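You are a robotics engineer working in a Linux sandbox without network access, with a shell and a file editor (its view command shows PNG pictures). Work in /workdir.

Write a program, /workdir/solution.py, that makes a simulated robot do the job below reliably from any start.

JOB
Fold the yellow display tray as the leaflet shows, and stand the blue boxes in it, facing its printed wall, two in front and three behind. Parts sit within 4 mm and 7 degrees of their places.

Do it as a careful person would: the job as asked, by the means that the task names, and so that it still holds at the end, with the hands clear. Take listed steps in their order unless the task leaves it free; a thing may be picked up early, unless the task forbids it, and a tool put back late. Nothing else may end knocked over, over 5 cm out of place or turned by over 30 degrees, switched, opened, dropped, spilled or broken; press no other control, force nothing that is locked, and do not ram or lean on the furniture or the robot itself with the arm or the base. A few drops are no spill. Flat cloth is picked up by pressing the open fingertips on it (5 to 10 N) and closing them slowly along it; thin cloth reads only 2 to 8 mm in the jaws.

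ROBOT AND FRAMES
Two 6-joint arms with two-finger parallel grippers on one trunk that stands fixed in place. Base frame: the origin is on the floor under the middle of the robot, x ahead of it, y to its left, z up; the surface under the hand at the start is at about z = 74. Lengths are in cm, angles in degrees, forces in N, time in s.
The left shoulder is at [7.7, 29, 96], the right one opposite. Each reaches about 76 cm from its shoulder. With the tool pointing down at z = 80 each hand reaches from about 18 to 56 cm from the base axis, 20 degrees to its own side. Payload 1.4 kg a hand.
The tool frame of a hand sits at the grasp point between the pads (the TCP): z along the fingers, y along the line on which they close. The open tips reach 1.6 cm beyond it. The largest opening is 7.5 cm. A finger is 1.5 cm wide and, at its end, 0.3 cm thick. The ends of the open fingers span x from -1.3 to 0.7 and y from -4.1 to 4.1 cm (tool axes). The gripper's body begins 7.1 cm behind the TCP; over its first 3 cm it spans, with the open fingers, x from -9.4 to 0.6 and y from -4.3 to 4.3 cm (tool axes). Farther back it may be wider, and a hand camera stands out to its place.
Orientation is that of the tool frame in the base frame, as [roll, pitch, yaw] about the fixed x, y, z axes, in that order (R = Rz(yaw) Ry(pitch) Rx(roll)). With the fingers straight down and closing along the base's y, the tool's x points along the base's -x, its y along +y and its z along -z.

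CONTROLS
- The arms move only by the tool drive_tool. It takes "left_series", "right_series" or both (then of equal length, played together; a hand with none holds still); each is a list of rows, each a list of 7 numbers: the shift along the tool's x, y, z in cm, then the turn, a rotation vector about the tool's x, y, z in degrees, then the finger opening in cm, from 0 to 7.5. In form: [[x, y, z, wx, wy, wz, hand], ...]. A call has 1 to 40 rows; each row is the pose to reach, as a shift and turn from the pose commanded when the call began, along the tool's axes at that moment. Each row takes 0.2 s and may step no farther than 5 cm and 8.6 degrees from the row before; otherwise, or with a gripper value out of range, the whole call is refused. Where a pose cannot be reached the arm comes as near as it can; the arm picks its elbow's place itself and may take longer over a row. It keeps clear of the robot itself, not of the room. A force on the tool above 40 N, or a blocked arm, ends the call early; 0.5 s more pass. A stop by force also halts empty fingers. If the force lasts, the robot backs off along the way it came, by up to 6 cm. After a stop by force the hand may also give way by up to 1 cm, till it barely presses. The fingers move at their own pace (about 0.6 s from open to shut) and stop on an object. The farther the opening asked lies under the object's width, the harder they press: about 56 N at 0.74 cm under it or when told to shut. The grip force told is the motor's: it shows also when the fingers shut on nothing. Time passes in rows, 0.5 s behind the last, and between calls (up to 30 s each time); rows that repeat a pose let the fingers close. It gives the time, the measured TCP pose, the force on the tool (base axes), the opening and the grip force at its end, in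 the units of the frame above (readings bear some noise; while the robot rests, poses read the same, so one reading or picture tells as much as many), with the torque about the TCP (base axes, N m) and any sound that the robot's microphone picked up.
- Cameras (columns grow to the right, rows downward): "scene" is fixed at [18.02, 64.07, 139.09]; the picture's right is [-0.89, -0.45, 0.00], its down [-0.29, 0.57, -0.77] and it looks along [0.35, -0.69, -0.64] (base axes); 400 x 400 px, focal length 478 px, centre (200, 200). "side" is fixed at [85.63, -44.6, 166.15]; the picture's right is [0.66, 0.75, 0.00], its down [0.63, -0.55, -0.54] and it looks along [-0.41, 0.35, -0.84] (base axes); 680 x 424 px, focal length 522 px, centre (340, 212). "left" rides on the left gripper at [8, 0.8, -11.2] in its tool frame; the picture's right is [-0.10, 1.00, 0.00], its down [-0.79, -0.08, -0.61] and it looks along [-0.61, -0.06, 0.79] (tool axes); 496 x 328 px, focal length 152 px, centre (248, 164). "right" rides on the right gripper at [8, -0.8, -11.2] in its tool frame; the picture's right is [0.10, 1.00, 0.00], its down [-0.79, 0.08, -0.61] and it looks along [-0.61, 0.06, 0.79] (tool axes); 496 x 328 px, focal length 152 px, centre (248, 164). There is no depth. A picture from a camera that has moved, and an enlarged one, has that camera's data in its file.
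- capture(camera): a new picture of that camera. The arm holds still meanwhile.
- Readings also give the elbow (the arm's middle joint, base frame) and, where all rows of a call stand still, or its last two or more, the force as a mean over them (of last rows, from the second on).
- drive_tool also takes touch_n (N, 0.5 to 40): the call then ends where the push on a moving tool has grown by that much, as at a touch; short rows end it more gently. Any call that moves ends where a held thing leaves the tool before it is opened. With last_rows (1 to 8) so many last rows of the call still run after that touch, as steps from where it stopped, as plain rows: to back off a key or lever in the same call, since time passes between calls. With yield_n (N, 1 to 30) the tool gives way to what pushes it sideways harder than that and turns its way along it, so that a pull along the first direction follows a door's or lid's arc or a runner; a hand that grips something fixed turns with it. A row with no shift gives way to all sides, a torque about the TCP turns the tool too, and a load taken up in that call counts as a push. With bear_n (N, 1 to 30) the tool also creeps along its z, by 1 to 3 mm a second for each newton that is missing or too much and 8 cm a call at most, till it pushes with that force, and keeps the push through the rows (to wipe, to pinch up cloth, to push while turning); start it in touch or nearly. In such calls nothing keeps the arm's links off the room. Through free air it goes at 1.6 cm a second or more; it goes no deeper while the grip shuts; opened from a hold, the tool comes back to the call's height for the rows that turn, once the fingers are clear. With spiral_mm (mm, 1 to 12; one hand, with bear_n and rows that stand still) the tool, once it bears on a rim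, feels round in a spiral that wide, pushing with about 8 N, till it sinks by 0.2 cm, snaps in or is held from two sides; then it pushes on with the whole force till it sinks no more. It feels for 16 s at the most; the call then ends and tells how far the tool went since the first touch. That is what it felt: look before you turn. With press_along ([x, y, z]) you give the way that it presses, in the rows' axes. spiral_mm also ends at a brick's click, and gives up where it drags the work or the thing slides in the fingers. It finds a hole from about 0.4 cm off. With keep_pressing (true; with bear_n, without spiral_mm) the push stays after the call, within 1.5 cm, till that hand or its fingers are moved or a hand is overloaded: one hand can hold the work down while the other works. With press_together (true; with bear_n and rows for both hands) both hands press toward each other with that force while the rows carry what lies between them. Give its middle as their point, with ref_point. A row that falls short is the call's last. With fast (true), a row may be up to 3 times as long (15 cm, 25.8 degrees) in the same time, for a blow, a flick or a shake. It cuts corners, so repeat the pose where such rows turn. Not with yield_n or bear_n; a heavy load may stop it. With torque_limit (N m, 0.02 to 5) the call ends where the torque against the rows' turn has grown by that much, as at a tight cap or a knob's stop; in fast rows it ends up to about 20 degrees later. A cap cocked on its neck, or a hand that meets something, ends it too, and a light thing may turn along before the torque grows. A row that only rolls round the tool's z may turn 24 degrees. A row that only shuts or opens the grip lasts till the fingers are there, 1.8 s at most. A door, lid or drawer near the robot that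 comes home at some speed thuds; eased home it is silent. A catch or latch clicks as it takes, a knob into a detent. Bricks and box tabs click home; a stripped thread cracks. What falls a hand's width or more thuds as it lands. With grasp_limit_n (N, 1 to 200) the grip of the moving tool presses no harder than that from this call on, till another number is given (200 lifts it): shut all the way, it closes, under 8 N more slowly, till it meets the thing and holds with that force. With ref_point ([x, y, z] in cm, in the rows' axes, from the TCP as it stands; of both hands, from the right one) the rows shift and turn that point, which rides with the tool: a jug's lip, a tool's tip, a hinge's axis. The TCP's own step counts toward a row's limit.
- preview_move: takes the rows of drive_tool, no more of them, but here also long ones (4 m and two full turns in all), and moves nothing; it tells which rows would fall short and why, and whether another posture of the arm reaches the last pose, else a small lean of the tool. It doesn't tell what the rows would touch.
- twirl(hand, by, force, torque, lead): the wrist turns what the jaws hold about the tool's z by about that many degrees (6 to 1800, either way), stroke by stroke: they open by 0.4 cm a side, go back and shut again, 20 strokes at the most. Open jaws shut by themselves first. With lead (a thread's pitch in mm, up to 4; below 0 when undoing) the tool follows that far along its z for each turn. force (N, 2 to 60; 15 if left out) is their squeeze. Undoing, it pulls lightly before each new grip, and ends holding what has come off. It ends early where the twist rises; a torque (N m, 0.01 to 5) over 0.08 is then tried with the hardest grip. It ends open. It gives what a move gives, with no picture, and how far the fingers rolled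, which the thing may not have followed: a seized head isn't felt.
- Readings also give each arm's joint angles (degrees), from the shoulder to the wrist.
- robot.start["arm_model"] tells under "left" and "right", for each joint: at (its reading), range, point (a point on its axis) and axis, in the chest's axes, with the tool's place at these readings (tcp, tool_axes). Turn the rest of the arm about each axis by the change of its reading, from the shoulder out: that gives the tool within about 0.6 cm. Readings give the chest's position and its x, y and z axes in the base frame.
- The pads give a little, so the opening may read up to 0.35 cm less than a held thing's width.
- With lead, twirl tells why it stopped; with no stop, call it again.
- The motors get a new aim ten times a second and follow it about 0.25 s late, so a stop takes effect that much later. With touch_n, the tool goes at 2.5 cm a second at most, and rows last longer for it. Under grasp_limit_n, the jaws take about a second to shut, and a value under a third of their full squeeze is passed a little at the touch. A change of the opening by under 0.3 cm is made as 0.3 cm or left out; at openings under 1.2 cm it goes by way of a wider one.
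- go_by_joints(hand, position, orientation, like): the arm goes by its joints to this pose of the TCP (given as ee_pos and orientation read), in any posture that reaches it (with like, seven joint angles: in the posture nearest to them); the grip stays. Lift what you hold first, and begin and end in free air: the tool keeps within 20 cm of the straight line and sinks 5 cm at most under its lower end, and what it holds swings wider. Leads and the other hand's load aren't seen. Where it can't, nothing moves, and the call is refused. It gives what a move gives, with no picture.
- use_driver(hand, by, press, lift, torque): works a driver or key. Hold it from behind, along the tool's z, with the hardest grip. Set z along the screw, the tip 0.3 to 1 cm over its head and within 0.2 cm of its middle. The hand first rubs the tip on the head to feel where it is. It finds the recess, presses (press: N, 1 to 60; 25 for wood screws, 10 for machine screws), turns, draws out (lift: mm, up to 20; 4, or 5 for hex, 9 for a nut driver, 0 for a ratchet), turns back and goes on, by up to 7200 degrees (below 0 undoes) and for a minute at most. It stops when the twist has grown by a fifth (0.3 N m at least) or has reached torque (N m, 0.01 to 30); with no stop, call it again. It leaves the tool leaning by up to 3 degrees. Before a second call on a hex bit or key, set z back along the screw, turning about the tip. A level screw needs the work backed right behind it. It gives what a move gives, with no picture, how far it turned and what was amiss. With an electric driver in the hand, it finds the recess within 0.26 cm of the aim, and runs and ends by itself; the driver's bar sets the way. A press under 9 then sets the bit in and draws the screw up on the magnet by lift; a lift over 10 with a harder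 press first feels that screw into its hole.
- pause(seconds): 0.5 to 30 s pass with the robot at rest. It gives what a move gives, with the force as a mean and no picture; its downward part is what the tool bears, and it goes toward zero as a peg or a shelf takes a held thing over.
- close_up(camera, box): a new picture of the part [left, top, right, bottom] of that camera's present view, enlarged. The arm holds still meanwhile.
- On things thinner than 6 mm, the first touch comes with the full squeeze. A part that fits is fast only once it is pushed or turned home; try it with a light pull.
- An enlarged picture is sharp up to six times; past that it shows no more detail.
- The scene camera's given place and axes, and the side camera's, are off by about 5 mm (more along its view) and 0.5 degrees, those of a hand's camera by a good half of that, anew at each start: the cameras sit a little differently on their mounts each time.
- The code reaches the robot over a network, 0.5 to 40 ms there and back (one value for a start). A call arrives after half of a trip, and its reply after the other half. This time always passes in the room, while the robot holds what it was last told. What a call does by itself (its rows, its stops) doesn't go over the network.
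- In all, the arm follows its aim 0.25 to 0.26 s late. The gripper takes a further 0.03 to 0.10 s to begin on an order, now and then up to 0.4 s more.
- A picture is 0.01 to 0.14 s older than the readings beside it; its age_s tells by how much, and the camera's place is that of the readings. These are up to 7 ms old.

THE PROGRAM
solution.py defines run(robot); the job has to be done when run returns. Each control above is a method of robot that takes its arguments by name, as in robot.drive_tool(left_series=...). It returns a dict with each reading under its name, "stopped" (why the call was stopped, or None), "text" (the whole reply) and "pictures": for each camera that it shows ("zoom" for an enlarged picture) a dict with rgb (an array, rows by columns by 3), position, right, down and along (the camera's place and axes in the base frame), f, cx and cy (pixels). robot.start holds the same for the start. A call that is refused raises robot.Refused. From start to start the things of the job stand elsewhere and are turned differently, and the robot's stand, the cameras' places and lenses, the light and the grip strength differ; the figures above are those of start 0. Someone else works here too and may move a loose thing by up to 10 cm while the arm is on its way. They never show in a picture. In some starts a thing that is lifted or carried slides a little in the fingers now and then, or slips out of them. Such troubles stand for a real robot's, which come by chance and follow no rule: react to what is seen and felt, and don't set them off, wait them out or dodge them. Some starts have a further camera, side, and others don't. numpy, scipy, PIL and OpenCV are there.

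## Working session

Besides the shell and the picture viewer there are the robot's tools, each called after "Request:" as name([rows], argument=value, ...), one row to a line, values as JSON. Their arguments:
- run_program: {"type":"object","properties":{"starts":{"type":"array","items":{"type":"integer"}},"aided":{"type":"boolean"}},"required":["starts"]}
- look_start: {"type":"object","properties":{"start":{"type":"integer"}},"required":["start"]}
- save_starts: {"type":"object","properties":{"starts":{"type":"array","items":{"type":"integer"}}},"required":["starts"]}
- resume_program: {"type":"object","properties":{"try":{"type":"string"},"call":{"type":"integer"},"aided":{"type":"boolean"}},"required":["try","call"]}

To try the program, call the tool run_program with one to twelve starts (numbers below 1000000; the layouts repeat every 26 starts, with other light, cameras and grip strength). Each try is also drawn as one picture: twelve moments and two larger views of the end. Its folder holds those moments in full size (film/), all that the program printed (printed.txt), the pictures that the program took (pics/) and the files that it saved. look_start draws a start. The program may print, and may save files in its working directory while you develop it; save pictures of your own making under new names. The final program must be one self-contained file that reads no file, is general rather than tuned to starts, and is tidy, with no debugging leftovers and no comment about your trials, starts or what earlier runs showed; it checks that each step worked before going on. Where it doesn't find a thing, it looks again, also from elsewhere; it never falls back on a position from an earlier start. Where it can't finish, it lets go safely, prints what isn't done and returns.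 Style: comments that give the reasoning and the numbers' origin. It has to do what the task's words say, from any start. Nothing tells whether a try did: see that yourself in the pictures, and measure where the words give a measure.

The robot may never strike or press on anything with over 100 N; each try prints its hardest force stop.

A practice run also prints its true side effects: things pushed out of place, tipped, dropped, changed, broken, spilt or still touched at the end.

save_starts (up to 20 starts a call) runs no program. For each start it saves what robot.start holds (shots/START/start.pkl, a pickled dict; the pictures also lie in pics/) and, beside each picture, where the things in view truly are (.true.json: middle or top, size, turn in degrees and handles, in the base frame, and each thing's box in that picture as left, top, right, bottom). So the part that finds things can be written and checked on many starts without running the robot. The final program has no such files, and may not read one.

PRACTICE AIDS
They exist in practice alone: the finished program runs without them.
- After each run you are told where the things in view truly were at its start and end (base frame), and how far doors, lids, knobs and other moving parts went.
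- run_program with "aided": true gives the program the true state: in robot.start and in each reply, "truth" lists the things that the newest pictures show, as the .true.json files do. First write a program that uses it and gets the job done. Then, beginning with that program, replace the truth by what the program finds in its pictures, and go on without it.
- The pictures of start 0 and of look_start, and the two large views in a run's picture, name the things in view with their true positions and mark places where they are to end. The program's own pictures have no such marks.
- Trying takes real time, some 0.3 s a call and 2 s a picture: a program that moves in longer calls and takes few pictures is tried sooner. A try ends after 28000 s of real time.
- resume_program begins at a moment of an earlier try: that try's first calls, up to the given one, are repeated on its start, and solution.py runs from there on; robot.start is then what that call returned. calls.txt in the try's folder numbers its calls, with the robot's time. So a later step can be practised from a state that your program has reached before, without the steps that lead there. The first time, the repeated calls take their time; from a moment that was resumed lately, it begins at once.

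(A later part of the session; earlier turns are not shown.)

Request:
run_program(starts=[104,105,106,107,108,109,110,111,112,113,114,115])

```text
start 104: the program ran to its end; ended at 1368 s after 718 calls; force stops 0; side effects: none; picture: runs/095_start104/film.png
truly, at the start (base frame, cm): yellow display tray middle [50.9, -3.4, 74.1], turned -59.0 degrees; cistern block box middle [43.1, 26.7, 78.1], turned -28.0 degrees; cistern block box middle [53.4, 29.0, 78.1], turned -101.0 degrees; cistern block box middle [38.4, -32.8, 78.1], turned -128.0 degrees; cistern block box middle [46.3, -30.3, 78.1], turned -74.0 degrees; cistern block box middle [68.1, -26.2, 78.1], turned 79.0 degrees; yellow display tray left inner wall middle [40.6, 13.6, 74.1], turned to 0.0 degrees (shut 90.0, open 0.0); yellow display tray left front ear middle [35.6, 3.7, 74.1], turned to 0.0 degrees (shut 90.0, open 0.0); yellow display tray left wall top middle [42.1, 11.1, 74.1], turned to 0.0 degrees (shut 90.0, open 0.0); yellow display tray left outer wall middle [43.7, 8.6, 74.1], turned to 0.0 degrees (shut 90.0, open 0.0); yellow display tray left back ear middle [51.7, 13.5, 74.1], turned to 0.0 degrees (shut 90.0, open 0.0); yellow display tray front wall middle [42.8, -8.4, 74.1], turned to 0.0 degrees (shut 90.0, open 0.0); yellow display tray back wall middle [59.1, 1.6, 74.1], turned to 0.0 degrees (shut 90.0, open 0.0); yellow display tray right front ear middle [50.2, -20.3, 74.1], turned to 0.0 degrees (shut 90.0, open 0.0); yellow display tray right outer wall middle [58.2, -15.4, 74.1], turned to 0.0 degrees (shut 90.0, open 0.0); yellow display tray right wall top middle [59.8, -17.9, 74.1], turned to 0.0 degrees (shut 90.0, open 0.0)
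truly, at the end (base frame, cm): yellow display tray middle [36.3, -2.3, 74.1], turned -97.0 degrees; cistern block box middle [39.5, -2.8, 78.4], turned -97.0 degrees; cistern block box middle [40.0, 3.8, 78.4], turned -98.0 degrees; cistern block box middle [32.7, -5.3, 78.4], turned -98.0 degrees; cistern block box middle [38.6, -9.3, 78.4], turned -97.0 degrees; cistern block box middle [33.8, 1.3, 78.4], turned -98.0 degrees; yellow display tray right wall top middle [34.9, -13.3, 79.5], turned to 89.0 degrees (shut 90.0, open 0.0); yellow display tray right outer wall middle [34.9, -13.6, 76.8], turned to 89.5 degrees (shut 90.0, open 0.0); yellow display tray right front ear middle [31.1, -12.8, 76.7], turned to 89.6 degrees (shut 90.0, open 0.0); yellow display tray right inner wall middle [35.0, -12.9, 76.9], turned to 90.2 degrees (shut 90.0, open 0.0); yellow display tray right back ear middle [38.7, -13.8, 76.7], turned to 89.6 degrees (shut 90.0, open 0.0); yellow display tray left wall top middle [37.7, 8.6, 79.5], turned to 89.4 degrees (shut 90.0, open 0.0); yellow display tray left front ear middle [33.9, 9.1, 76.7], turned to 89.6 degrees (shut 90.0, open 0.0); yellow display tray left outer wall middle [37.8, 8.9, 76.8], turned to 89.5 degrees (shut 90.0, open 0.0); yellow display tray left inner wall middle [37.7, 8.2, 76.9], turned to 89.8 degrees (shut 90.0, open 0.0); yellow display tray left back ear middle [41.6, 8.1, 76.7], turned to 89.6 degrees (shut 90.0, open 0.0)
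truly, parts that move: yellow display tray left inner wall turns from 90 (shut) to 0 (open) degrees: 0 at the start, 0 to 111.1 on the way, 89.8 at the end; yellow display tray left front ear turns from 90 (shut) to 0 (open) degrees: 0 at the start, -41.4 to 162.2 on the way, 89.6 at the end; yellow display tray left wall top turns from 90 (shut) to 0 (open) degrees: 0 at the start, -0.2 to 94.4 on the way, 89.4 at the end; yellow display tray left outer wall turns from 90 (shut) to 0 (open) degrees: 0 at the start, -0.1 to 90.6 on the way, 89.5 at the end; yellow display tray left back ear turns from 90 (shut) to 0 (open) degrees: 0 at the start, -37.8 to 156.9 on the way, 89.6 at the end; yellow display tray front wall turns from 90 (shut) to 0 (open) degrees: 0 at the start, 0 to 150.9 on the way, 89.4 at the end; yellow display tray back wall turns from 90 (shut) to 0 (open) degrees: 0 at the start, 0 to 149.9 on the way, 89.4 at the end; yellow display tray right front ear turns from 90 (shut) to 0 (open) degrees: 0 at the start, -41.4 to 162.2 on the way, 89.6 at the end
creasing an end flap: a box cannot be moved from where it is; looking again
standing the boxes in the tray: stopped in row 5 (left hand): the held thing left the tool; the commanded pose is now the measured one; looking again
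Done: the tray is locked and the five boxes stand in their places.

start 105: the program ran to its end; ended at 1091 s after 574 calls; force stops 0; side effects: none; picture: runs/095_start105/film.png
truly, at the start (base frame, cm): yellow display tray middle [47.0, 3.7, 74.1], turned -101.0 degrees; cistern block box middle [37.1, 22.8, 78.1], turned 41.0 degrees; cistern block box middle [50.3, 31.1, 78.1], turned -17.0 degrees; cistern block box middle [39.3, -25.6, 78.1], turned -124.0 degrees; cistern block box middle [47.9, -28.9, 78.1], turned -101.0 degrees; cistern block box middle [60.4, -25.0, 78.1], turned 83.0 degrees; yellow display tray front wall middle [37.6, 5.6, 74.1], turned to 0.0 degrees (shut 90.0, open 0.0); yellow display tray left front ear middle [40.6, 19.4, 74.1], turned to 0.0 degrees (shut 90.0, open 0.0); yellow display tray left outer wall middle [49.8, 17.5, 74.1], turned to 0.0 degrees (shut 90.0, open 0.0); yellow display tray left wall top middle [50.4, 20.4, 74.1], turned to 0.0 degrees (shut 90.0, open 0.0); yellow display tray right front ear middle [35.0, -8.2, 74.1], turned to 0.0 degrees (shut 90.0, open 0.0); yellow display tray left inner wall middle [51.0, 23.3, 74.1], turned to 0.0 degrees (shut 90.0, open 0.0); yellow display tray right outer wall middle [44.2, -10.0, 74.1], turned to 0.0 degrees (shut 90.0, open 0.0); yellow display tray back wall middle [56.4, 1.8, 74.1], turned to 0.0 degrees (shut 90.0, open 0.0); yellow display tray left back ear middle [59.0, 15.6, 74.1], turned to 0.0 degrees (shut 90.0, open 0.0); yellow display tray right wall top middle [43.6, -12.9, 74.1], turned to 0.0 degrees (shut 90.0, open 0.0)
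truly, at the end (base frame, cm): yellow display tray middle [37.5, 0.1, 74.1], turned -96.0 degrees; cistern block box middle [41.2, 6.4, 78.4], turned -96.0 degrees; cistern block box middle [39.7, -6.8, 78.4], turned -96.0 degrees; cistern block box middle [34.1, -3.0, 78.4], turned -97.0 degrees; cistern block box middle [34.8, 3.5, 78.4], turned -96.0 degrees; cistern block box middle [40.5, -0.1, 78.4], turned -95.0 degrees; yellow display tray right wall top middle [36.3, -10.9, 79.5], turned to 89.9 degrees (shut 90.0, open 0.0); yellow display tray left wall top middle [38.7, 11.1, 79.5], turned to 88.4 degrees (shut 90.0, open 0.0); yellow display tray left front ear middle [34.9, 11.5, 76.7], turned to 89.6 degrees (shut 90.0, open 0.0); yellow display tray right outer wall middle [36.2, -11.2, 76.8], turned to 89.5 degrees (shut 90.0, open 0.0); yellow display tray right front ear middle [32.4, -10.4, 76.7], turned to 89.6 degrees (shut 90.0, open 0.0); yellow display tray right inner wall middle [36.3, -10.5, 76.8], turned to 89.4 degrees (shut 90.0, open 0.0); yellow display tray left outer wall middle [38.8, 11.4, 76.8], turned to 89.5 degrees (shut 90.0, open 0.0); yellow display tray right back ear middle [40.1, -11.3, 76.7], turned to 89.6 degrees (shut 90.0, open 0.0); yellow display tray left inner wall middle [38.7, 10.7, 76.9], turned to 90.8 degrees (shut 90.0, open 0.0); yellow display tray left back ear middle [42.6, 10.6, 76.7], turned to 89.6 degrees (shut 90.0, open 0.0)
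truly, parts that move: yellow display tray front wall turns from 90 (shut) to 0 (open) degrees: 0 at the start, 0 to 160.7 on the way, 89.4 at the end; yellow display tray left front ear turns from 90 (shut) to 0 (open) degrees: 0 at the start, -77.1 to 161.8 on the way, 89.6 at the end; yellow display tray left outer wall turns from 90 (shut) to 0 (open) degrees: 0 at the start, -0.1 to 90.6 on the way, 89.5 at the end; yellow display tray left wall top turns from 90 (shut) to 0 (open) degrees: 0 at the start, -0.2 to 90 on the way, 88.4 at the end; yellow display tray right front ear turns from 90 (shut) to 0 (open) degrees: 0 at the start, -77.1 to 162.5 on the way, 89.6 at the end; yellow display tray left inner wall turns from 90 (shut) to 0 (open) degrees: 0 at the start, 0 to 107.1 on the way, 90.8 at the end; yellow display tray right outer wall turns from 90 (shut) to 0 (open) degrees: 0 at the start, -0.1 to 90.6 on the way, 89.5 at the end; yellow display tray back wall turns from 90 (shut) to 0 (open) degrees: 0 at the start, 0 to 155.6 on the way, 89.4 at the end
creasing an end flap: stopped in row 3 (left hand): the held thing left the tool; the commanded pose is now the measured one; looking again
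Done: the tray is locked and the five boxes stand in their places.

start 106: the program ran to its end; ended at 1018 s after 538 calls; force stops 0; side effects: none; picture: runs/095_start106/film.png
truly, at the start (base frame, cm): yellow display tray middle [47.4, 6.3, 74.1], turned -108.0 degrees; cistern block box middle [36.1, 28.5, 78.1], turned -69.0 degrees; cistern block box middle [52.4, 39.1, 78.1], turned -106.0 degrees; cistern block box middle [41.1, -24.3, 78.1], turned 109.0 degrees; cistern block box middle [50.0, -22.3, 78.1], turned 97.0 degrees; cistern block box middle [67.0, -24.0, 78.1], turned -60.0 degrees; yellow display tray left front ear middle [42.9, 22.7, 74.1], turned to 0.0 degrees (shut 90.0, open 0.0); yellow display tray front wall middle [38.3, 9.3, 74.1], turned to 0.0 degrees (shut 90.0, open 0.0); yellow display tray left outer wall middle [51.8, 19.6, 74.1], turned to 0.0 degrees (shut 90.0, open 0.0); yellow display tray left wall top middle [52.7, 22.5, 74.1], turned to 0.0 degrees (shut 90.0, open 0.0); yellow display tray left inner wall middle [53.7, 25.2, 74.1], turned to 0.0 degrees (shut 90.0, open 0.0); yellow display tray right front ear middle [34.0, -4.0, 74.1], turned to 0.0 degrees (shut 90.0, open 0.0); yellow display tray left back ear middle [60.8, 16.7, 74.1], turned to 0.0 degrees (shut 90.0, open 0.0); yellow display tray back wall middle [56.5, 3.3, 74.1], turned to 0.0 degrees (shut 90.0, open 0.0); yellow display tray right outer wall middle [43.0, -7.0, 74.1], turned to 0.0 degrees (shut 90.0, open 0.0); yellow display tray right wall top middle [42.0, -9.8, 74.1], turned to 0.0 degrees (shut 90.0, open 0.0)
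truly, at the end (base frame, cm): yellow display tray middle [38.6, 0.2, 74.1], turned -97.0 degrees; cistern block box middle [41.6, -0.1, 78.4], turned -97.0 degrees; cistern block box middle [42.4, 6.5, 78.4], turned -97.0 degrees; cistern block box middle [40.8, -6.9, 78.4], turned -97.0 degrees; cistern block box middle [35.3, -2.8, 78.4], turned -97.0 degrees; cistern block box middle [36.0, 3.9, 78.4], turned -96.0 degrees; yellow display tray right wall top middle [37.2, -10.7, 79.5], turned to 89.2 degrees (shut 90.0, open 0.0); yellow display tray left wall top middle [39.9, 11.2, 79.5], turned to 88.4 degrees (shut 90.0, open 0.0); yellow display tray left front ear middle [36.1, 11.6, 76.7], turned to 89.6 degrees (shut 90.0, open 0.0); yellow display tray right outer wall middle [37.2, -11.1, 76.8], turned to 89.5 degrees (shut 90.0, open 0.0); yellow display tray left outer wall middle [39.9, 11.5, 76.8], turned to 89.5 degrees (shut 90.0, open 0.0); yellow display tray right front ear middle [33.4, -10.3, 76.7], turned to 89.6 degrees (shut 90.0, open 0.0); yellow display tray right inner wall middle [37.3, -10.3, 76.9], turned to 90.0 degrees (shut 90.0, open 0.0); yellow display tray left inner wall middle [39.9, 10.8, 76.9], turned to 90.9 degrees (shut 90.0, open 0.0); yellow display tray right back ear middle [41.0, -11.2, 76.7], turned to 89.6 degrees (shut 90.0, open 0.0); yellow display tray left back ear middle [43.7, 10.7, 76.7], turned to 89.6 degrees (shut 90.0, open 0.0)
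truly, parts that move: yellow display tray left front ear turns from 90 (shut) to 0 (open) degrees: 0 at the start, -74.4 to 161.5 on the way, 89.6 at the end; yellow display tray front wall turns from 90 (shut) to 0 (open) degrees: 0 at the start, 0 to 160 on the way, 89.4 at the end; yellow display tray left outer wall turns from 90 (shut) to 0 (open) degrees: 0 at the start, -0.1 to 90.5 on the way, 89.5 at the end; yellow display tray left wall top turns from 90 (shut) to 0 (open) degrees: 0 at the start, -0.2 to 91.3 on the way, 88.4 at the end; yellow display tray left inner wall turns from 90 (shut) to 0 (open) degrees: 0 at the start, 0 to 110.1 on the way, 90.9 at the end; yellow display tray right front ear turns from 90 (shut) to 0 (open) degrees: 0 at the start, -74.4 to 162.4 on the way, 89.6 at the end; yellow display tray left back ear turns from 90 (shut) to 0 (open) degrees: 0 at the start, -37.6 to 160.1 on the way, 89.6 at the end; yellow display tray back wall turns from 90 (shut) to 0 (open) degrees: 0 at the start, 0 to 149.8 on the way, 89.4 at the end
creasing an end flap: stopped in row 12 (left hand): the held thing left the tool; the commanded pose is now the measured one; looking again
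Done: the tray is locked and the five boxes stand in their places.

start 107: the program ran to its end; ended at 1129 s after 592 calls; force stops 0; side effects: none; picture: runs/095_start107/film.png
truly, at the start (base frame, cm): yellow display tray middle [51.3, 6.9, 74.1], turned -95.0 degrees; cistern block box middle [45.1, 34.7, 78.1], turned -70.0 degrees; cistern block box middle [64.8, 29.9, 78.1], turned -99.0 degrees; cistern block box middle [31.7, -21.2, 78.1], turned -93.0 degrees; cistern block box middle [40.1, -23.6, 78.1], turned -92.0 degrees; cistern block box middle [55.9, -25.4, 78.1], turned -69.0 degrees; yellow display tray left front ear middle [43.1, 21.7, 74.1], turned to 0.0 degrees (shut 90.0, open 0.0); yellow display tray front wall middle [41.8, 7.7, 74.1], turned to 0.0 degrees (shut 90.0, open 0.0); yellow display tray left outer wall middle [52.5, 20.8, 74.1], turned to 0.0 degrees (shut 90.0, open 0.0); yellow display tray left wall top middle [52.8, 23.8, 74.1], turned to 0.0 degrees (shut 90.0, open 0.0); yellow display tray left inner wall middle [53.1, 26.7, 74.1], turned to 0.0 degrees (shut 90.0, open 0.0); yellow display tray left back ear middle [61.9, 20.0, 74.1], turned to 0.0 degrees (shut 90.0, open 0.0); yellow display tray right front ear middle [40.6, -6.3, 74.1], turned to 0.0 degrees (shut 90.0, open 0.0); yellow display tray back wall middle [60.8, 6.0, 74.1], turned to 0.0 degrees (shut 90.0, open 0.0); yellow display tray right outer wall middle [50.0, -7.1, 74.1], turned to 0.0 degrees (shut 90.0, open 0.0); yellow display tray right wall top middle [49.8, -10.1, 74.1], turned to 0.0 degrees (shut 90.0, open 0.0)
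truly, at the end (base frame, cm): yellow display tray middle [36.0, -1.6, 74.1], turned -95.0 degrees; cistern block box middle [38.9, -1.8, 78.4], turned -95.0 degrees; cistern block box middle [39.7, 4.9, 78.4], turned -95.0 degrees; cistern block box middle [33.2, 2.0, 78.4], turned -95.0 degrees; cistern block box middle [32.7, -4.7, 78.4], turned -95.0 degrees; cistern block box middle [38.3, -8.6, 78.4], turned -95.0 degrees; yellow display tray right wall top middle [35.0, -12.5, 79.5], turned to 89.1 degrees (shut 90.0, open 0.0); yellow display tray right outer wall middle [35.0, -12.9, 76.8], turned to 89.5 degrees (shut 90.0, open 0.0); yellow display tray right front ear middle [31.2, -12.2, 76.7], turned to 89.6 degrees (shut 90.0, open 0.0); yellow display tray right inner wall middle [35.1, -12.2, 76.9], turned to 90.1 degrees (shut 90.0, open 0.0); yellow display tray left wall top middle [36.9, 9.4, 79.5], turned to 89.1 degrees (shut 90.0, open 0.0); yellow display tray left front ear middle [33.1, 9.8, 76.7], turned to 89.6 degrees (shut 90.0, open 0.0); yellow display tray left outer wall middle [37.0, 9.8, 76.8], turned to 89.5 degrees (shut 90.0, open 0.0); yellow display tray left inner wall middle [36.9, 9.0, 76.9], turned to 90.1 degrees (shut 90.0, open 0.0); yellow display tray left back ear middle [40.8, 9.1, 76.7], turned to 89.6 degrees (shut 90.0, open 0.0); yellow display tray front wall middle [29.1, -0.9, 76.8], turned to 89.4 degrees (shut 90.0, open 0.0)
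truly, parts that move: yellow display tray left front ear turns from 90 (shut) to 0 (open) degrees: 0 at the start, -77.6 to 162.4 on the way, 89.6 at the end; yellow display tray front wall turns from 90 (shut) to 0 (open) degrees: 0 at the start, 0 to 160.9 on the way, 89.4 at the end; yellow display tray left outer wall turns from 90 (shut) to 0 (open) degrees: 0 at the start, -0.1 to 90.6 on the way, 89.5 at the end; yellow display tray left wall top turns from 90 (shut) to 0 (open) degrees: 0 at the start, -0.2 to 92.6 on the way, 89.1 at the end; yellow display tray left inner wall turns from 90 (shut) to 0 (open) degrees: 0 at the start, 0 to 107.2 on the way, 90.1 at the end; yellow display tray left back ear turns from 90 (shut) to 0 (open) degrees: 0 at the start, -31.4 to 156.6 on the way, 89.6 at the end; yellow display tray right front ear turns from 90 (shut) to 0 (open) degrees: 0 at the start, -77.6 to 162 on the way, 89.6 at the end; yellow display tray back wall turns from 90 (shut) to 0 (open) degrees: 0 at the start, 0 to 148.2 on the way, 89.4 at the end
Done: the tray is locked and the five boxes stand in their places.

start 108: the program ran to its end; ended at 1176 s after 616 calls; force stops 0; side effects: none; picture: runs/095_start108/film.png
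truly, at the start (base frame, cm): yellow display tray middle [50.0, 5.4, 74.1], turned -74.0 degrees; cistern block box middle [34.2, 26.5, 78.1], turned -78.0 degrees; cistern block box middle [49.7, 34.3, 78.1], turned -71.0 degrees; cistern block box middle [33.3, -25.1, 78.1], turned -75.0 degrees; cistern block box middle [42.5, -31.6, 78.1], turned -117.0 degrees; cistern block box middle [69.7, -22.2, 78.1], turned -88.0 degrees; yellow display tray right front ear middle [45.0, -10.8, 74.1], turned to 0.0 degrees (shut 90.0, open 0.0); yellow display tray left front ear middle [37.0, 16.2, 74.1], turned to 0.0 degrees (shut 90.0, open 0.0); yellow display tray front wall middle [40.9, 2.7, 74.1], turned to 0.0 degrees (shut 90.0, open 0.0); yellow display tray right wall top middle [54.9, -10.9, 74.1], turned to 0.0 degrees (shut 90.0, open 0.0); yellow display tray right outer wall middle [54.0, -8.1, 74.1], turned to 0.0 degrees (shut 90.0, open 0.0); yellow display tray right inner wall middle [55.7, -13.7, 74.1], turned to 0.0 degrees (shut 90.0, open 0.0); yellow display tray left wall top middle [45.2, 21.7, 74.1], turned to 0.0 degrees (shut 90.0, open 0.0); yellow display tray left outer wall middle [46.1, 18.8, 74.1], turned to 0.0 degrees (shut 90.0, open 0.0); yellow display tray left inner wall middle [44.4, 24.5, 74.1], turned to 0.0 degrees (shut 90.0, open 0.0); yellow display tray right back ear middle [63.1, -5.5, 74.1], turned to 0.0 degrees (shut 90.0, open 0.0)
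truly, at the end (base frame, cm): yellow display tray middle [36.3, -1.8, 74.1], turned -96.0 degrees; cistern block box middle [39.4, -2.2, 78.4], turned -95.0 degrees; cistern block box middle [38.6, -8.7, 78.4], turned -95.0 degrees; cistern block box middle [33.5, 1.9, 78.4], turned -95.0 degrees; cistern block box middle [32.7, -4.8, 78.4], turned -96.0 degrees; cistern block box middle [39.9, 4.5, 78.4], turned -95.0 degrees; yellow display tray right wall top middle [35.1, -12.7, 79.5], turned to 88.8 degrees (shut 90.0, open 0.0); yellow display tray right outer wall middle [35.1, -13.1, 76.8], turned to 89.5 degrees (shut 90.0, open 0.0); yellow display tray right front ear middle [31.3, -12.3, 76.7], turned to 89.6 degrees (shut 90.0, open 0.0); yellow display tray right inner wall middle [35.2, -12.3, 76.9], turned to 90.4 degrees (shut 90.0, open 0.0); yellow display tray right back ear middle [39.0, -13.1, 76.7], turned to 89.6 degrees (shut 90.0, open 0.0); yellow display tray left wall top middle [37.4, 9.2, 79.5], turned to 88.5 degrees (shut 90.0, open 0.0); yellow display tray left front ear middle [33.5, 9.6, 76.7], turned to 89.6 degrees (shut 90.0, open 0.0); yellow display tray left outer wall middle [37.4, 9.5, 76.8], turned to 89.5 degrees (shut 90.0, open 0.0); yellow display tray left inner wall middle [37.3, 8.8, 76.9], turned to 90.7 degrees (shut 90.0, open 0.0); yellow display tray left back ear middle [41.2, 8.8, 76.7], turned to 89.6 degrees (shut 90.0, open 0.0)
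truly, parts that move: yellow display tray right front ear turns from 90 (shut) to 0 (open) degrees: 0 at the start, -77 to 163.4 on the way, 89.6 at the end; yellow display tray left front ear turns from 90 (shut) to 0 (open) degrees: 0 at the start, -77 to 161.8 on the way, 89.6 at the end; yellow display tray front wall turns from 90 (shut) to 0 (open) degrees: 0 at the start, 0 to 160.8 on the way, 89.4 at the end; yellow display tray right wall top turns from 90 (shut) to 0 (open) degrees: 0 at the start, -0.1 to 91.9 on the way, 88.8 at the end; yellow display tray right outer wall turns from 90 (shut) to 0 (open) degrees: 0 at the start, -0.1 to 90.5 on the way, 89.5 at the end; yellow display tray right inner wall turns from 90 (shut) to 0 (open) degrees: 0 at the start, 0 to 107.9 on the way, 90.4 at the end; yellow display tray left wall top turns from 90 (shut) to 0 (open) degrees: 0 at the start, -0.1 to 95 on the way, 88.5 at the end; yellow display tray left outer wall turns from 90 (shut) to 0 (open) degrees: 0 at the start, 0 to 90.5 on the way, 89.5 at the end
Done: the tray is locked and the five boxes stand in their places.

start 109: the program ran to its end; ended at 1088 s after 575 calls; force stops 0; side effects: none; picture: runs/095_start109/film.png
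truly, at the start (base frame, cm): yellow display tray middle [53.3, 1.2, 74.1], turned -78.0 degrees; cistern block box middle [48.8, 29.8, 78.1], turned -86.0 degrees; cistern block box middle [69.8, 24.5, 78.1], turned -118.0 degrees; cistern block box middle [41.1, -28.1, 78.1], turned 73.0 degrees; cistern block box middle [51.2, -31.6, 78.1], turned -114.0 degrees; cistern block box middle [66.8, -24.1, 78.1], turned -122.0 degrees; yellow display tray right front ear middle [46.9, -14.5, 74.1], turned to 0.0 degrees (shut 90.0, open 0.0); yellow display tray front wall middle [43.9, -0.7, 74.1], turned to 0.0 degrees (shut 90.0, open 0.0); yellow display tray right outer wall middle [56.1, -12.5, 74.1], turned to 0.0 degrees (shut 90.0, open 0.0); yellow display tray right wall top middle [56.7, -15.4, 74.1], turned to 0.0 degrees (shut 90.0, open 0.0); yellow display tray right inner wall middle [57.3, -18.3, 74.1], turned to 0.0 degrees (shut 90.0, open 0.0); yellow display tray left front ear middle [41.2, 13.1, 74.1], turned to 0.0 degrees (shut 90.0, open 0.0); yellow display tray left inner wall middle [49.2, 20.7, 74.1], turned to 0.0 degrees (shut 90.0, open 0.0); yellow display tray left outer wall middle [50.4, 14.9, 74.1], turned to 0.0 degrees (shut 90.0, open 0.0); yellow display tray right back ear middle [65.4, -10.6, 74.1], turned to 0.0 degrees (shut 90.0, open 0.0); yellow display tray left wall top middle [49.8, 17.8, 74.1], turned to 0.0 degrees (shut 90.0, open 0.0)
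truly, at the end (base frame, cm): yellow display tray middle [36.6, -1.2, 74.1], turned -92.0 degrees; cistern block box middle [39.6, -1.2, 78.4], turned -92.0 degrees; cistern block box middle [39.8, 5.2, 78.4], turned -93.0 degrees; cistern block box middle [33.8, 2.2, 78.4], turned -92.0 degrees; cistern block box middle [39.3, -7.9, 78.4], turned -92.0 degrees; cistern block box middle [33.3, -4.5, 78.4], turned -92.0 degrees; yellow display tray right wall top middle [36.2, -12.2, 79.5], turned to 89.4 degrees (shut 90.0, open 0.0); yellow display tray right front ear middle [32.4, -12.1, 76.7], turned to 89.6 degrees (shut 90.0, open 0.0); yellow display tray right outer wall middle [36.2, -12.6, 76.8], turned to 89.5 degrees (shut 90.0, open 0.0); yellow display tray right inner wall middle [36.2, -11.9, 76.9], turned to 89.8 degrees (shut 90.0, open 0.0); yellow display tray right back ear middle [40.1, -12.4, 76.7], turned to 89.6 degrees (shut 90.0, open 0.0); yellow display tray left wall top middle [37.0, 9.8, 79.5], turned to 89.0 degrees (shut 90.0, open 0.0); yellow display tray left front ear middle [33.1, 9.9, 76.7], turned to 89.6 degrees (shut 90.0, open 0.0); yellow display tray left outer wall middle [37.0, 10.1, 76.8], turned to 89.5 degrees (shut 90.0, open 0.0); yellow display tray left inner wall middle [36.9, 9.4, 76.9], turned to 90.2 degrees (shut 90.0, open 0.0); yellow display tray left back ear middle [40.8, 9.6, 76.7], turned to 89.6 degrees (shut 90.0, open 0.0)
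truly, parts that move: yellow display tray right front ear turns from 90 (shut) to 0 (open) degrees: 0 at the start, -77 to 162.9 on the way, 89.6 at the end; yellow display tray front wall turns from 90 (shut) to 0 (open) degrees: 0 at the start, 0 to 160.7 on the way, 89.4 at the end; yellow display tray right outer wall turns from 90 (shut) to 0 (open) degrees: 0 at the start, -0.1 to 90.7 on the way, 89.5 at the end; yellow display tray right wall top turns from 90 (shut) to 0 (open) degrees: 0 at the start, -0.3 to 94.3 on the way, 89.4 at the end; yellow display tray right inner wall turns from 90 (shut) to 0 (open) degrees: 0 at the start, 0 to 111.1 on the way, 89.8 at the end; yellow display tray left front ear turns from 90 (shut) to 0 (open) degrees: 0 at the start, -77 to 162.6 on the way, 89.6 at the end; yellow display tray left inner wall turns from 90 (shut) to 0 (open) degrees: 0 at the start, 0 to 107 on the way, 90.2 at the end; yellow display tray left outer wall turns from 90 (shut) to 0 (open) degrees: 0 at the start, -0.1 to 90.6 on the way, 89.5 at the end
standing the boxes in the tray: stopped in row 8 (left hand): the held thing left the tool; the commanded pose is now the measured one; looking again
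Done: the tray is locked and the five boxes stand in their places.

start 110: the program ran to its end; ended at 1134 s after 586 calls; force stops 0; side effects: none; picture: runs/095_start110/film.png
truly, at the start (base frame, cm): yellow display tray middle [52.0, -7.4, 74.1], turned -105.0 degrees; cistern block box middle [44.0, 20.8, 78.1], turned -111.0 degrees; cistern block box middle [53.2, 25.6, 78.1], turned -13.0 degrees; cistern block box middle [33.6, -32.7, 78.1], turned -56.0 degrees; cistern block box middle [46.0, -36.8, 78.1], turned -70.0 degrees; cistern block box middle [67.5, -28.4, 78.1], turned -135.0 degrees; yellow display tray right front ear middle [39.2, -18.5, 74.1], turned to 0.0 degrees (shut 90.0, open 0.0); yellow display tray front wall middle [42.8, -4.9, 74.1], turned to 0.0 degrees (shut 90.0, open 0.0); yellow display tray right outer wall middle [48.3, -20.9, 74.1], turned to 0.0 degrees (shut 90.0, open 0.0); yellow display tray right wall top middle [47.5, -23.8, 74.1], turned to 0.0 degrees (shut 90.0, open 0.0); yellow display tray right inner wall middle [46.7, -26.6, 74.1], turned to 0.0 degrees (shut 90.0, open 0.0); yellow display tray right back ear middle [57.3, -23.5, 74.1], turned to 0.0 degrees (shut 90.0, open 0.0); yellow display tray left front ear middle [46.6, 8.6, 74.1], turned to 0.0 degrees (shut 90.0, open 0.0); yellow display tray back wall middle [61.2, -10.0, 74.1], turned to 0.0 degrees (shut 90.0, open 0.0); yellow display tray left outer wall middle [55.7, 6.1, 74.1], turned to 0.0 degrees (shut 90.0, open 0.0)
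truly, at the end (base frame, cm): yellow display tray middle [36.4, -1.2, 74.1], turned -98.0 degrees; cistern block box middle [39.4, -1.4, 78.4], turned -97.0 degrees; cistern block box middle [38.3, -8.1, 78.4], turned -98.0 degrees; cistern block box middle [32.8, -4.1, 78.4], turned -97.0 degrees; cistern block box middle [33.8, 2.5, 78.4], turned -97.0 degrees; cistern block box middle [40.2, 5.0, 78.4], turned -98.0 degrees; yellow display tray right wall top middle [34.9, -12.1, 79.5], turned to 89.9 degrees (shut 90.0, open 0.0); yellow display tray right outer wall middle [34.9, -12.5, 76.8], turned to 89.5 degrees (shut 90.0, open 0.0); yellow display tray right front ear middle [31.1, -11.6, 76.7], turned to 89.6 degrees (shut 90.0, open 0.0); yellow display tray right inner wall middle [35.0, -11.8, 76.8], turned to 89.4 degrees (shut 90.0, open 0.0); yellow display tray right back ear middle [38.7, -12.6, 76.7], turned to 89.6 degrees (shut 90.0, open 0.0); yellow display tray left wall top middle [37.8, 9.7, 79.5], turned to 89.7 degrees (shut 90.0, open 0.0); yellow display tray left front ear middle [34.0, 10.2, 76.7], turned to 89.6 degrees (shut 90.0, open 0.0); yellow display tray left outer wall middle [37.8, 10.0, 76.8], turned to 89.5 degrees (shut 90.0, open 0.0); yellow display tray left inner wall middle [37.8, 9.3, 76.8], turned to 89.5 degrees (shut 90.0, open 0.0); yellow display tray left back ear middle [41.6, 9.2, 76.7], turned to 89.6 degrees (shut 90.0, open 0.0)
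truly, parts that move: yellow display tray right front ear turns from 90 (shut) to 0 (open) degrees: 0 at the start, -75.1 to 162.6 on the way, 89.6 at the end; yellow display tray front wall turns from 90 (shut) to 0 (open) degrees: 0 at the start, 0 to 160.2 on the way, 89.4 at the end; yellow display tray right outer wall turns from 90 (shut) to 0 (open) degrees: 0 at the start, -0.2 to 90.6 on the way, 89.5 at the end; yellow display tray right wall top turns from 90 (shut) to 0 (open) degrees: 0 at the start, 0 to 89.9 on the way, 89.9 at the end; yellow display tray right inner wall turns from 90 (shut) to 0 (open) degrees: 0 at the start, 0 to 111.2 on the way, 89.4 at the end; yellow display tray right back ear turns from 90 (shut) to 0 (open) degrees: 0 at the start, -36.1 to 158.7 on the way, 89.6 at the end; yellow display tray left front ear turns from 90 (shut) to 0 (open) degrees: 0 at the start, -75.1 to 162.5 on the way, 89.6 at the end; yellow display tray back wall turns from 90 (shut) to 0 (open) degrees: 0 at the start, 0 to 149.4 on the way, 89.4 at the end
Done: the tray is locked and the five boxes stand in their places.

start 111: the program ran to its end; ended at 919 s after 474 calls; force stops 0; side effects: none; picture: runs/095_start111/film.png
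truly, at the start (base frame, cm): yellow display tray middle [46.9, 9.2, 74.1], turned -114.0 degrees; cistern block box middle [47.4, 39.7, 78.1], turned 128.0 degrees; cistern block box middle [61.7, 35.7, 78.1], turned 43.0 degrees; cistern block box middle [35.0, -18.4, 78.1], turned -114.0 degrees; cistern block box middle [48.5, -21.8, 78.1], turned -74.0 degrees; cistern block box middle [66.5, -24.7, 78.1], turned 67.0 degrees; yellow display tray left front ear middle [44.0, 25.9, 74.1], turned to 0.0 degrees (shut 90.0, open 0.0); yellow display tray front wall middle [38.2, 13.1, 74.1], turned to 0.0 degrees (shut 90.0, open 0.0); yellow display tray left outer wall middle [52.6, 22.0, 74.1], turned to 0.0 degrees (shut 90.0, open 0.0); yellow display tray left wall top middle [53.8, 24.8, 74.1], turned to 0.0 degrees (shut 90.0, open 0.0); yellow display tray left inner wall middle [55.0, 27.4, 74.1], turned to 0.0 degrees (shut 90.0, open 0.0); yellow display tray right front ear middle [32.6, 0.2, 74.1], turned to 0.0 degrees (shut 90.0, open 0.0); yellow display tray left back ear middle [61.2, 18.3, 74.1], turned to 0.0 degrees (shut 90.0, open 0.0); yellow display tray back wall middle [55.7, 5.3, 74.1], turned to 0.0 degrees (shut 90.0, open 0.0); yellow display tray right outer wall middle [41.2, -3.6, 74.1], turned to 0.0 degrees (shut 90.0, open 0.0); yellow display tray right wall top middle [40.0, -6.3, 74.1], turned to 0.0 degrees (shut 90.0, open 0.0)
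truly, at the end (base frame, cm): yellow display tray middle [35.8, -1.5, 74.1], turned -98.0 degrees; cistern block box middle [39.6, 4.7, 78.4], turned -98.0 degrees; cistern block box middle [33.3, 2.4, 78.4], turned -98.0 degrees; cistern block box middle [37.8, -8.5, 78.4], turned -98.0 degrees; cistern block box middle [38.8, -2.1, 78.4], turned -98.0 degrees; cistern block box middle [32.2, -4.5, 78.4], turned -98.0 degrees; yellow display tray right wall top middle [34.4, -12.4, 79.5], turned to 88.5 degrees (shut 90.0, open 0.0); yellow display tray right outer wall middle [34.3, -12.8, 76.8], turned to 89.5 degrees (shut 90.0, open 0.0); yellow display tray right front ear middle [30.6, -11.9, 76.7], turned to 89.6 degrees (shut 90.0, open 0.0); yellow display tray right inner wall middle [34.4, -12.1, 76.9], turned to 90.7 degrees (shut 90.0, open 0.0); yellow display tray right back ear middle [38.2, -13.0, 76.7], turned to 89.6 degrees (shut 90.0, open 0.0); yellow display tray left wall top middle [37.3, 9.4, 79.5], turned to 89.0 degrees (shut 90.0, open 0.0); yellow display tray left front ear middle [33.5, 9.9, 76.7], turned to 89.6 degrees (shut 90.0, open 0.0); yellow display tray left outer wall middle [37.4, 9.7, 76.8], turned to 89.5 degrees (shut 90.0, open 0.0); yellow display tray left inner wall middle [37.3, 9.0, 76.9], turned to 90.2 degrees (shut 90.0, open 0.0); yellow display tray left back ear middle [41.1, 8.9, 76.7], turned to 89.6 degrees (shut 90.0, open 0.0)
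truly, parts that move: yellow display tray left front ear turns from 90 (shut) to 0 (open) degrees: 0 at the start, -77.1 to 162.3 on the way, 89.6 at the end; yellow display tray front wall turns from 90 (shut) to 0 (open) degrees: 0 at the start, 0 to 160.7 on the way, 89.4 at the end; yellow display tray left outer wall turns from 90 (shut) to 0 (open) degrees: 0 at the start, -0.1 to 90.5 on the way, 89.5 at the end; yellow display tray left wall top turns from 90 (shut) to 0 (open) degrees: 0 at the start, -0.3 to 93.6 on the way, 89 at the end; yellow display tray left inner wall turns from 90 (shut) to 0 (open) degrees: 0 at the start, 0 to 107.5 on the way, 90.2 at the end; yellow display tray right front ear turns from 90 (shut) to 0 (open) degrees: 0 at the start, -77.1 to 161.9 on the way, 89.6 at the end; yellow display tray left back ear turns from 90 (shut) to 0 (open) degrees: 0 at the start, -35.8 to 155.4 on the way, 89.6 at the end; yellow display tray back wall turns from 90 (shut) to 0 (open) degrees: 0 at the start, 0 to 149.4 on the way, 89.4 at the end
Done: the tray is locked and the five boxes stand in their places.

start 112: the program ran to its end; ended at 1045 s after 531 calls; force stops 1, the hardest at 40 N; side effects: none; picture: runs/095_start112/film.png
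truly, at the start (base frame, cm): yellow display tray middle [50.3, -9.2, 74.1], turned -88.0 degrees; cistern block box middle [48.0, 20.7, 78.1], turned -55.0 degrees; cistern block box middle [59.2, 23.4, 78.1], turned -90.0 degrees; cistern block box middle [34.1, -34.1, 78.1], turned -92.0 degrees; cistern block box middle [42.8, -35.9, 78.1], turned 138.0 degrees; cistern block box middle [59.1, -36.8, 78.1], turned -126.0 degrees; yellow display tray left front ear middle [40.3, 4.5, 74.1], turned to 0.0 degrees (shut 90.0, open 0.0); yellow display tray front wall middle [40.7, -9.6, 74.1], turned to 0.0 degrees (shut 90.0, open 0.0); yellow display tray left wall top middle [49.6, 7.7, 74.1], turned to 0.0 degrees (shut 90.0, open 0.0); yellow display tray left inner wall middle [49.5, 10.7, 74.1], turned to 0.0 degrees (shut 90.0, open 0.0); yellow display tray left outer wall middle [49.8, 4.8, 74.1], turned to 0.0 degrees (shut 90.0, open 0.0); yellow display tray right front ear middle [41.4, -23.7, 74.1], turned to 0.0 degrees (shut 90.0, open 0.0); yellow display tray left back ear middle [59.2, 5.2, 74.1], turned to 0.0 degrees (shut 90.0, open 0.0); yellow display tray right inner wall middle [51.1, -29.1, 74.1], turned to 0.0 degrees (shut 90.0, open 0.0); yellow display tray right wall top middle [51.0, -26.2, 74.1], turned to 0.0 degrees (shut 90.0, open 0.0)
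truly, at the end (base frame, cm): yellow display tray middle [36.2, -1.5, 74.1], turned -96.0 degrees; cistern block box middle [39.8, 4.9, 78.4], turned -96.0 degrees; cistern block box middle [39.2, -1.6, 78.4], turned -96.0 degrees; cistern block box middle [32.8, -4.6, 78.4], turned -96.0 degrees; cistern block box middle [33.5, 2.1, 78.4], turned -96.0 degrees; cistern block box middle [38.5, -8.5, 78.4], turned -96.0 degrees; yellow display tray right wall top middle [35.1, -12.5, 79.5], turned to 89.6 degrees (shut 90.0, open 0.0); yellow display tray right outer wall middle [35.1, -12.8, 76.8], turned to 89.5 degrees (shut 90.0, open 0.0); yellow display tray right front ear middle [31.3, -12.1, 76.7], turned to 89.6 degrees (shut 90.0, open 0.0); yellow display tray right inner wall middle [35.1, -12.1, 76.8], turned to 89.6 degrees (shut 90.0, open 0.0); yellow display tray right back ear middle [38.9, -12.8, 76.7], turned to 89.6 degrees (shut 90.0, open 0.0); yellow display tray left wall top middle [37.3, 9.5, 79.5], turned to 89.7 degrees (shut 90.0, open 0.0); yellow display tray left front ear middle [33.5, 9.9, 76.7], turned to 89.6 degrees (shut 90.0, open 0.0); yellow display tray left outer wall middle [37.3, 9.8, 76.8], turned to 89.5 degrees (shut 90.0, open 0.0); yellow display tray left inner wall middle [37.3, 9.1, 76.8], turned to 89.6 degrees (shut 90.0, open 0.0); yellow display tray left back ear middle [41.1, 9.1, 76.7], turned to 89.6 degrees (shut 90.0, open 0.0)
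truly, parts that move: yellow display tray left front ear turns from 90 (shut) to 0 (open) degrees: 0 at the start, -40.9 to 161.7 on the way, 89.6 at the end; yellow display tray front wall turns from 90 (shut) to 0 (open) degrees: 0 at the start, 0 to 150.8 on the way, 89.4 at the end; yellow display tray left wall top turns from 90 (shut) to 0 (open) degrees: 0 at the start, -0.1 to 91.4 on the way, 89.7 at the end; yellow display tray left inner wall turns from 90 (shut) to 0 (open) degrees: 0 at the start, 0 to 111.1 on the way, 89.6 at the end; yellow display tray left outer wall turns from 90 (shut) to 0 (open) degrees: 0 at the start, 0 to 90.5 on the way, 89.5 at the end; yellow display tray right front ear turns from 90 (shut) to 0 (open) degrees: 0 at the start, -40.9 to 162.4 on the way, 89.6 at the end; yellow display tray left back ear turns from 90 (shut) to 0 (open) degrees: 0 at the start, -69.5 to 157.2 on the way, 89.6 at the end; yellow display tray right inner wall turns from 90 (shut) to 0 (open) degrees: 0 at the start, 0 to 110.3 on the way, 89.6 at the end
Done: the tray is locked and the five boxes stand in their places.

start 113: the program ran to its end; ended at 1174 s after 622 calls; force stops 2, the hardest at 40 N; side effects: none; picture: runs/095_start113/film.png
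truly, at the start (base frame, cm): yellow display tray middle [49.8, 5.2, 74.1], turned -80.0 degrees; cistern block box middle [46.3, 30.6, 78.1], turned -93.0 degrees; cistern block box middle [64.3, 28.0, 78.1], turned -123.0 degrees; cistern block box middle [34.8, -24.1, 78.1], turned 39.0 degrees; cistern block box middle [43.9, -28.1, 78.1], turned -93.0 degrees; cistern block box middle [56.8, -29.7, 78.1], turned -74.0 degrees; yellow display tray left front ear middle [38.1, 17.4, 74.1], turned to 0.0 degrees (shut 90.0, open 0.0); yellow display tray front wall middle [40.4, 3.5, 74.1], turned to 0.0 degrees (shut 90.0, open 0.0); yellow display tray right front ear middle [43.0, -10.3, 74.1], turned to 0.0 degrees (shut 90.0, open 0.0); yellow display tray left outer wall middle [47.4, 19.0, 74.1], turned to 0.0 degrees (shut 90.0, open 0.0); yellow display tray left wall top middle [46.9, 21.9, 74.1], turned to 0.0 degrees (shut 90.0, open 0.0); yellow display tray left inner wall middle [46.4, 24.8, 74.1], turned to 0.0 degrees (shut 90.0, open 0.0); yellow display tray right outer wall middle [52.3, -8.6, 74.1], turned to 0.0 degrees (shut 90.0, open 0.0); yellow display tray right wall top middle [52.8, -11.5, 74.1], turned to 0.0 degrees (shut 90.0, open 0.0); yellow display tray right inner wall middle [53.3, -14.4, 74.1], turned to 0.0 degrees (shut 90.0, open 0.0); yellow display tray left back ear middle [56.7, 20.7, 74.1], turned to 0.0 degrees (shut 90.0, open 0.0)
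truly, at the end (base frame, cm): yellow display tray middle [37.3, -1.1, 74.1], turned -94.0 degrees; cistern block box middle [40.4, -1.4, 78.4], turned -94.0 degrees; cistern block box middle [40.7, 5.4, 78.4], turned -94.0 degrees; cistern block box middle [33.9, -4.2, 78.4], turned -94.0 degrees; cistern block box middle [34.5, 2.5, 78.4], turned -93.0 degrees; cistern block box middle [39.9, -8.1, 78.4], turned -94.0 degrees; yellow display tray right wall top middle [36.6, -12.1, 79.5], turned to 89.2 degrees (shut 90.0, open 0.0); yellow display tray right front ear middle [32.7, -11.8, 76.7], turned to 89.6 degrees (shut 90.0, open 0.0); yellow display tray right outer wall middle [36.5, -12.4, 76.8], turned to 89.5 degrees (shut 90.0, open 0.0); yellow display tray right inner wall middle [36.6, -11.7, 76.9], turned to 90.0 degrees (shut 90.0, open 0.0); yellow display tray left wall top middle [38.0, 9.9, 79.5], turned to 88.2 degrees (shut 90.0, open 0.0); yellow display tray left front ear middle [34.2, 10.2, 76.7], turned to 89.6 degrees (shut 90.0, open 0.0); yellow display tray right back ear middle [40.4, -12.3, 76.7], turned to 89.6 degrees (shut 90.0, open 0.0); yellow display tray left outer wall middle [38.0, 10.3, 76.8], turned to 89.5 degrees (shut 90.0, open 0.0); yellow display tray left inner wall middle [38.0, 9.6, 76.9], turned to 91.0 degrees (shut 90.0, open 0.0); yellow display tray left back ear middle [41.8, 9.7, 76.7], turned to 89.6 degrees (shut 90.0, open 0.0)
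truly, parts that move: yellow display tray left front ear turns from 90 (shut) to 0 (open) degrees: 0 at the start, -77 to 162 on the way, 89.6 at the end; yellow display tray front wall turns from 90 (shut) to 0 (open) degrees: 0 at the start, 0 to 160.7 on the way, 89.4 at the end; yellow display tray right front ear turns from 90 (shut) to 0 (open) degrees: 0 at the start, -77 to 162.8 on the way, 89.6 at the end; yellow display tray left outer wall turns from 90 (shut) to 0 (open) degrees: 0 at the start, -0.1 to 90.6 on the way, 89.5 at the end; yellow display tray left wall top turns from 90 (shut) to 0 (open) degrees: 0 at the start, -0.2 to 93.1 on the way, 88.2 at the end; yellow display tray left inner wall turns from 90 (shut) to 0 (open) degrees: 0 at the start, 0 to 107 on the way, 91 at the end; yellow display tray right outer wall turns from 90 (shut) to 0 (open) degrees: 0 at the start, -0.1 to 90.5 on the way, 89.5 at the end; yellow display tray right wall top turns from 90 (shut) to 0 (open) degrees: 0 at the start, -0.1 to 95.9 on the way, 89.2 at the end
creasing an end flap: stopped in row 5 (right hand): the held thing left the tool; the commanded pose is now the measured one; looking again
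standing the boxes in the tray: stopped in row 9 (left hand): the held thing left the tool; the commanded pose is now the measured one; looking again
Done: the tray is locked and the five boxes stand in their places.

start 114: the program ran to its end; ended at 1231 s after 640 calls; force stops 0; side effects: none; picture: runs/095_start114/film.png
truly, at the start (base frame, cm): yellow display tray middle [53.0, -4.7, 74.1], turned -117.0 degrees; cistern block box middle [43.9, 22.9, 78.1], turned -110.0 degrees; cistern block box middle [57.2, 20.5, 78.1], turned -28.0 degrees; cistern block box middle [31.0, -31.5, 78.1], turned -55.0 degrees; cistern block box middle [44.2, -43.0, 78.1], turned -163.0 degrees; cistern block box middle [69.8, -29.5, 78.1], turned -62.0 degrees; yellow display tray right front ear middle [38.2, -13.1, 74.1], turned to 0.0 degrees (shut 90.0, open 0.0); yellow display tray right inner wall middle [44.0, -22.5, 74.2], turned to 0.0 degrees (shut 90.0, open 0.0); yellow display tray right wall top middle [45.4, -19.9, 74.1], turned to 0.0 degrees (shut 90.0, open 0.0); yellow display tray front wall middle [44.5, -0.4, 74.1], turned to 0.0 degrees (shut 90.0, open 0.0); yellow display tray right outer wall middle [46.7, -17.2, 74.1], turned to 0.0 degrees (shut 90.0, open 0.0); yellow display tray left front ear middle [50.9, 12.1, 74.2], turned to 0.0 degrees (shut 90.0, open 0.0); yellow display tray right back ear middle [55.1, -21.5, 74.1], turned to 0.0 degrees (shut 90.0, open 0.0); yellow display tray left outer wall middle [59.3, 7.8, 74.2], turned to 0.0 degrees (shut 90.0, open 0.0); yellow display tray left wall top middle [60.6, 10.4, 74.2], turned to 0.0 degrees (shut 90.0, open 0.0); yellow display tray left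 inner wall middle [62.0, 13.1, 74.2], turned to 0.0 degrees (shut 90.0, open 0.0)
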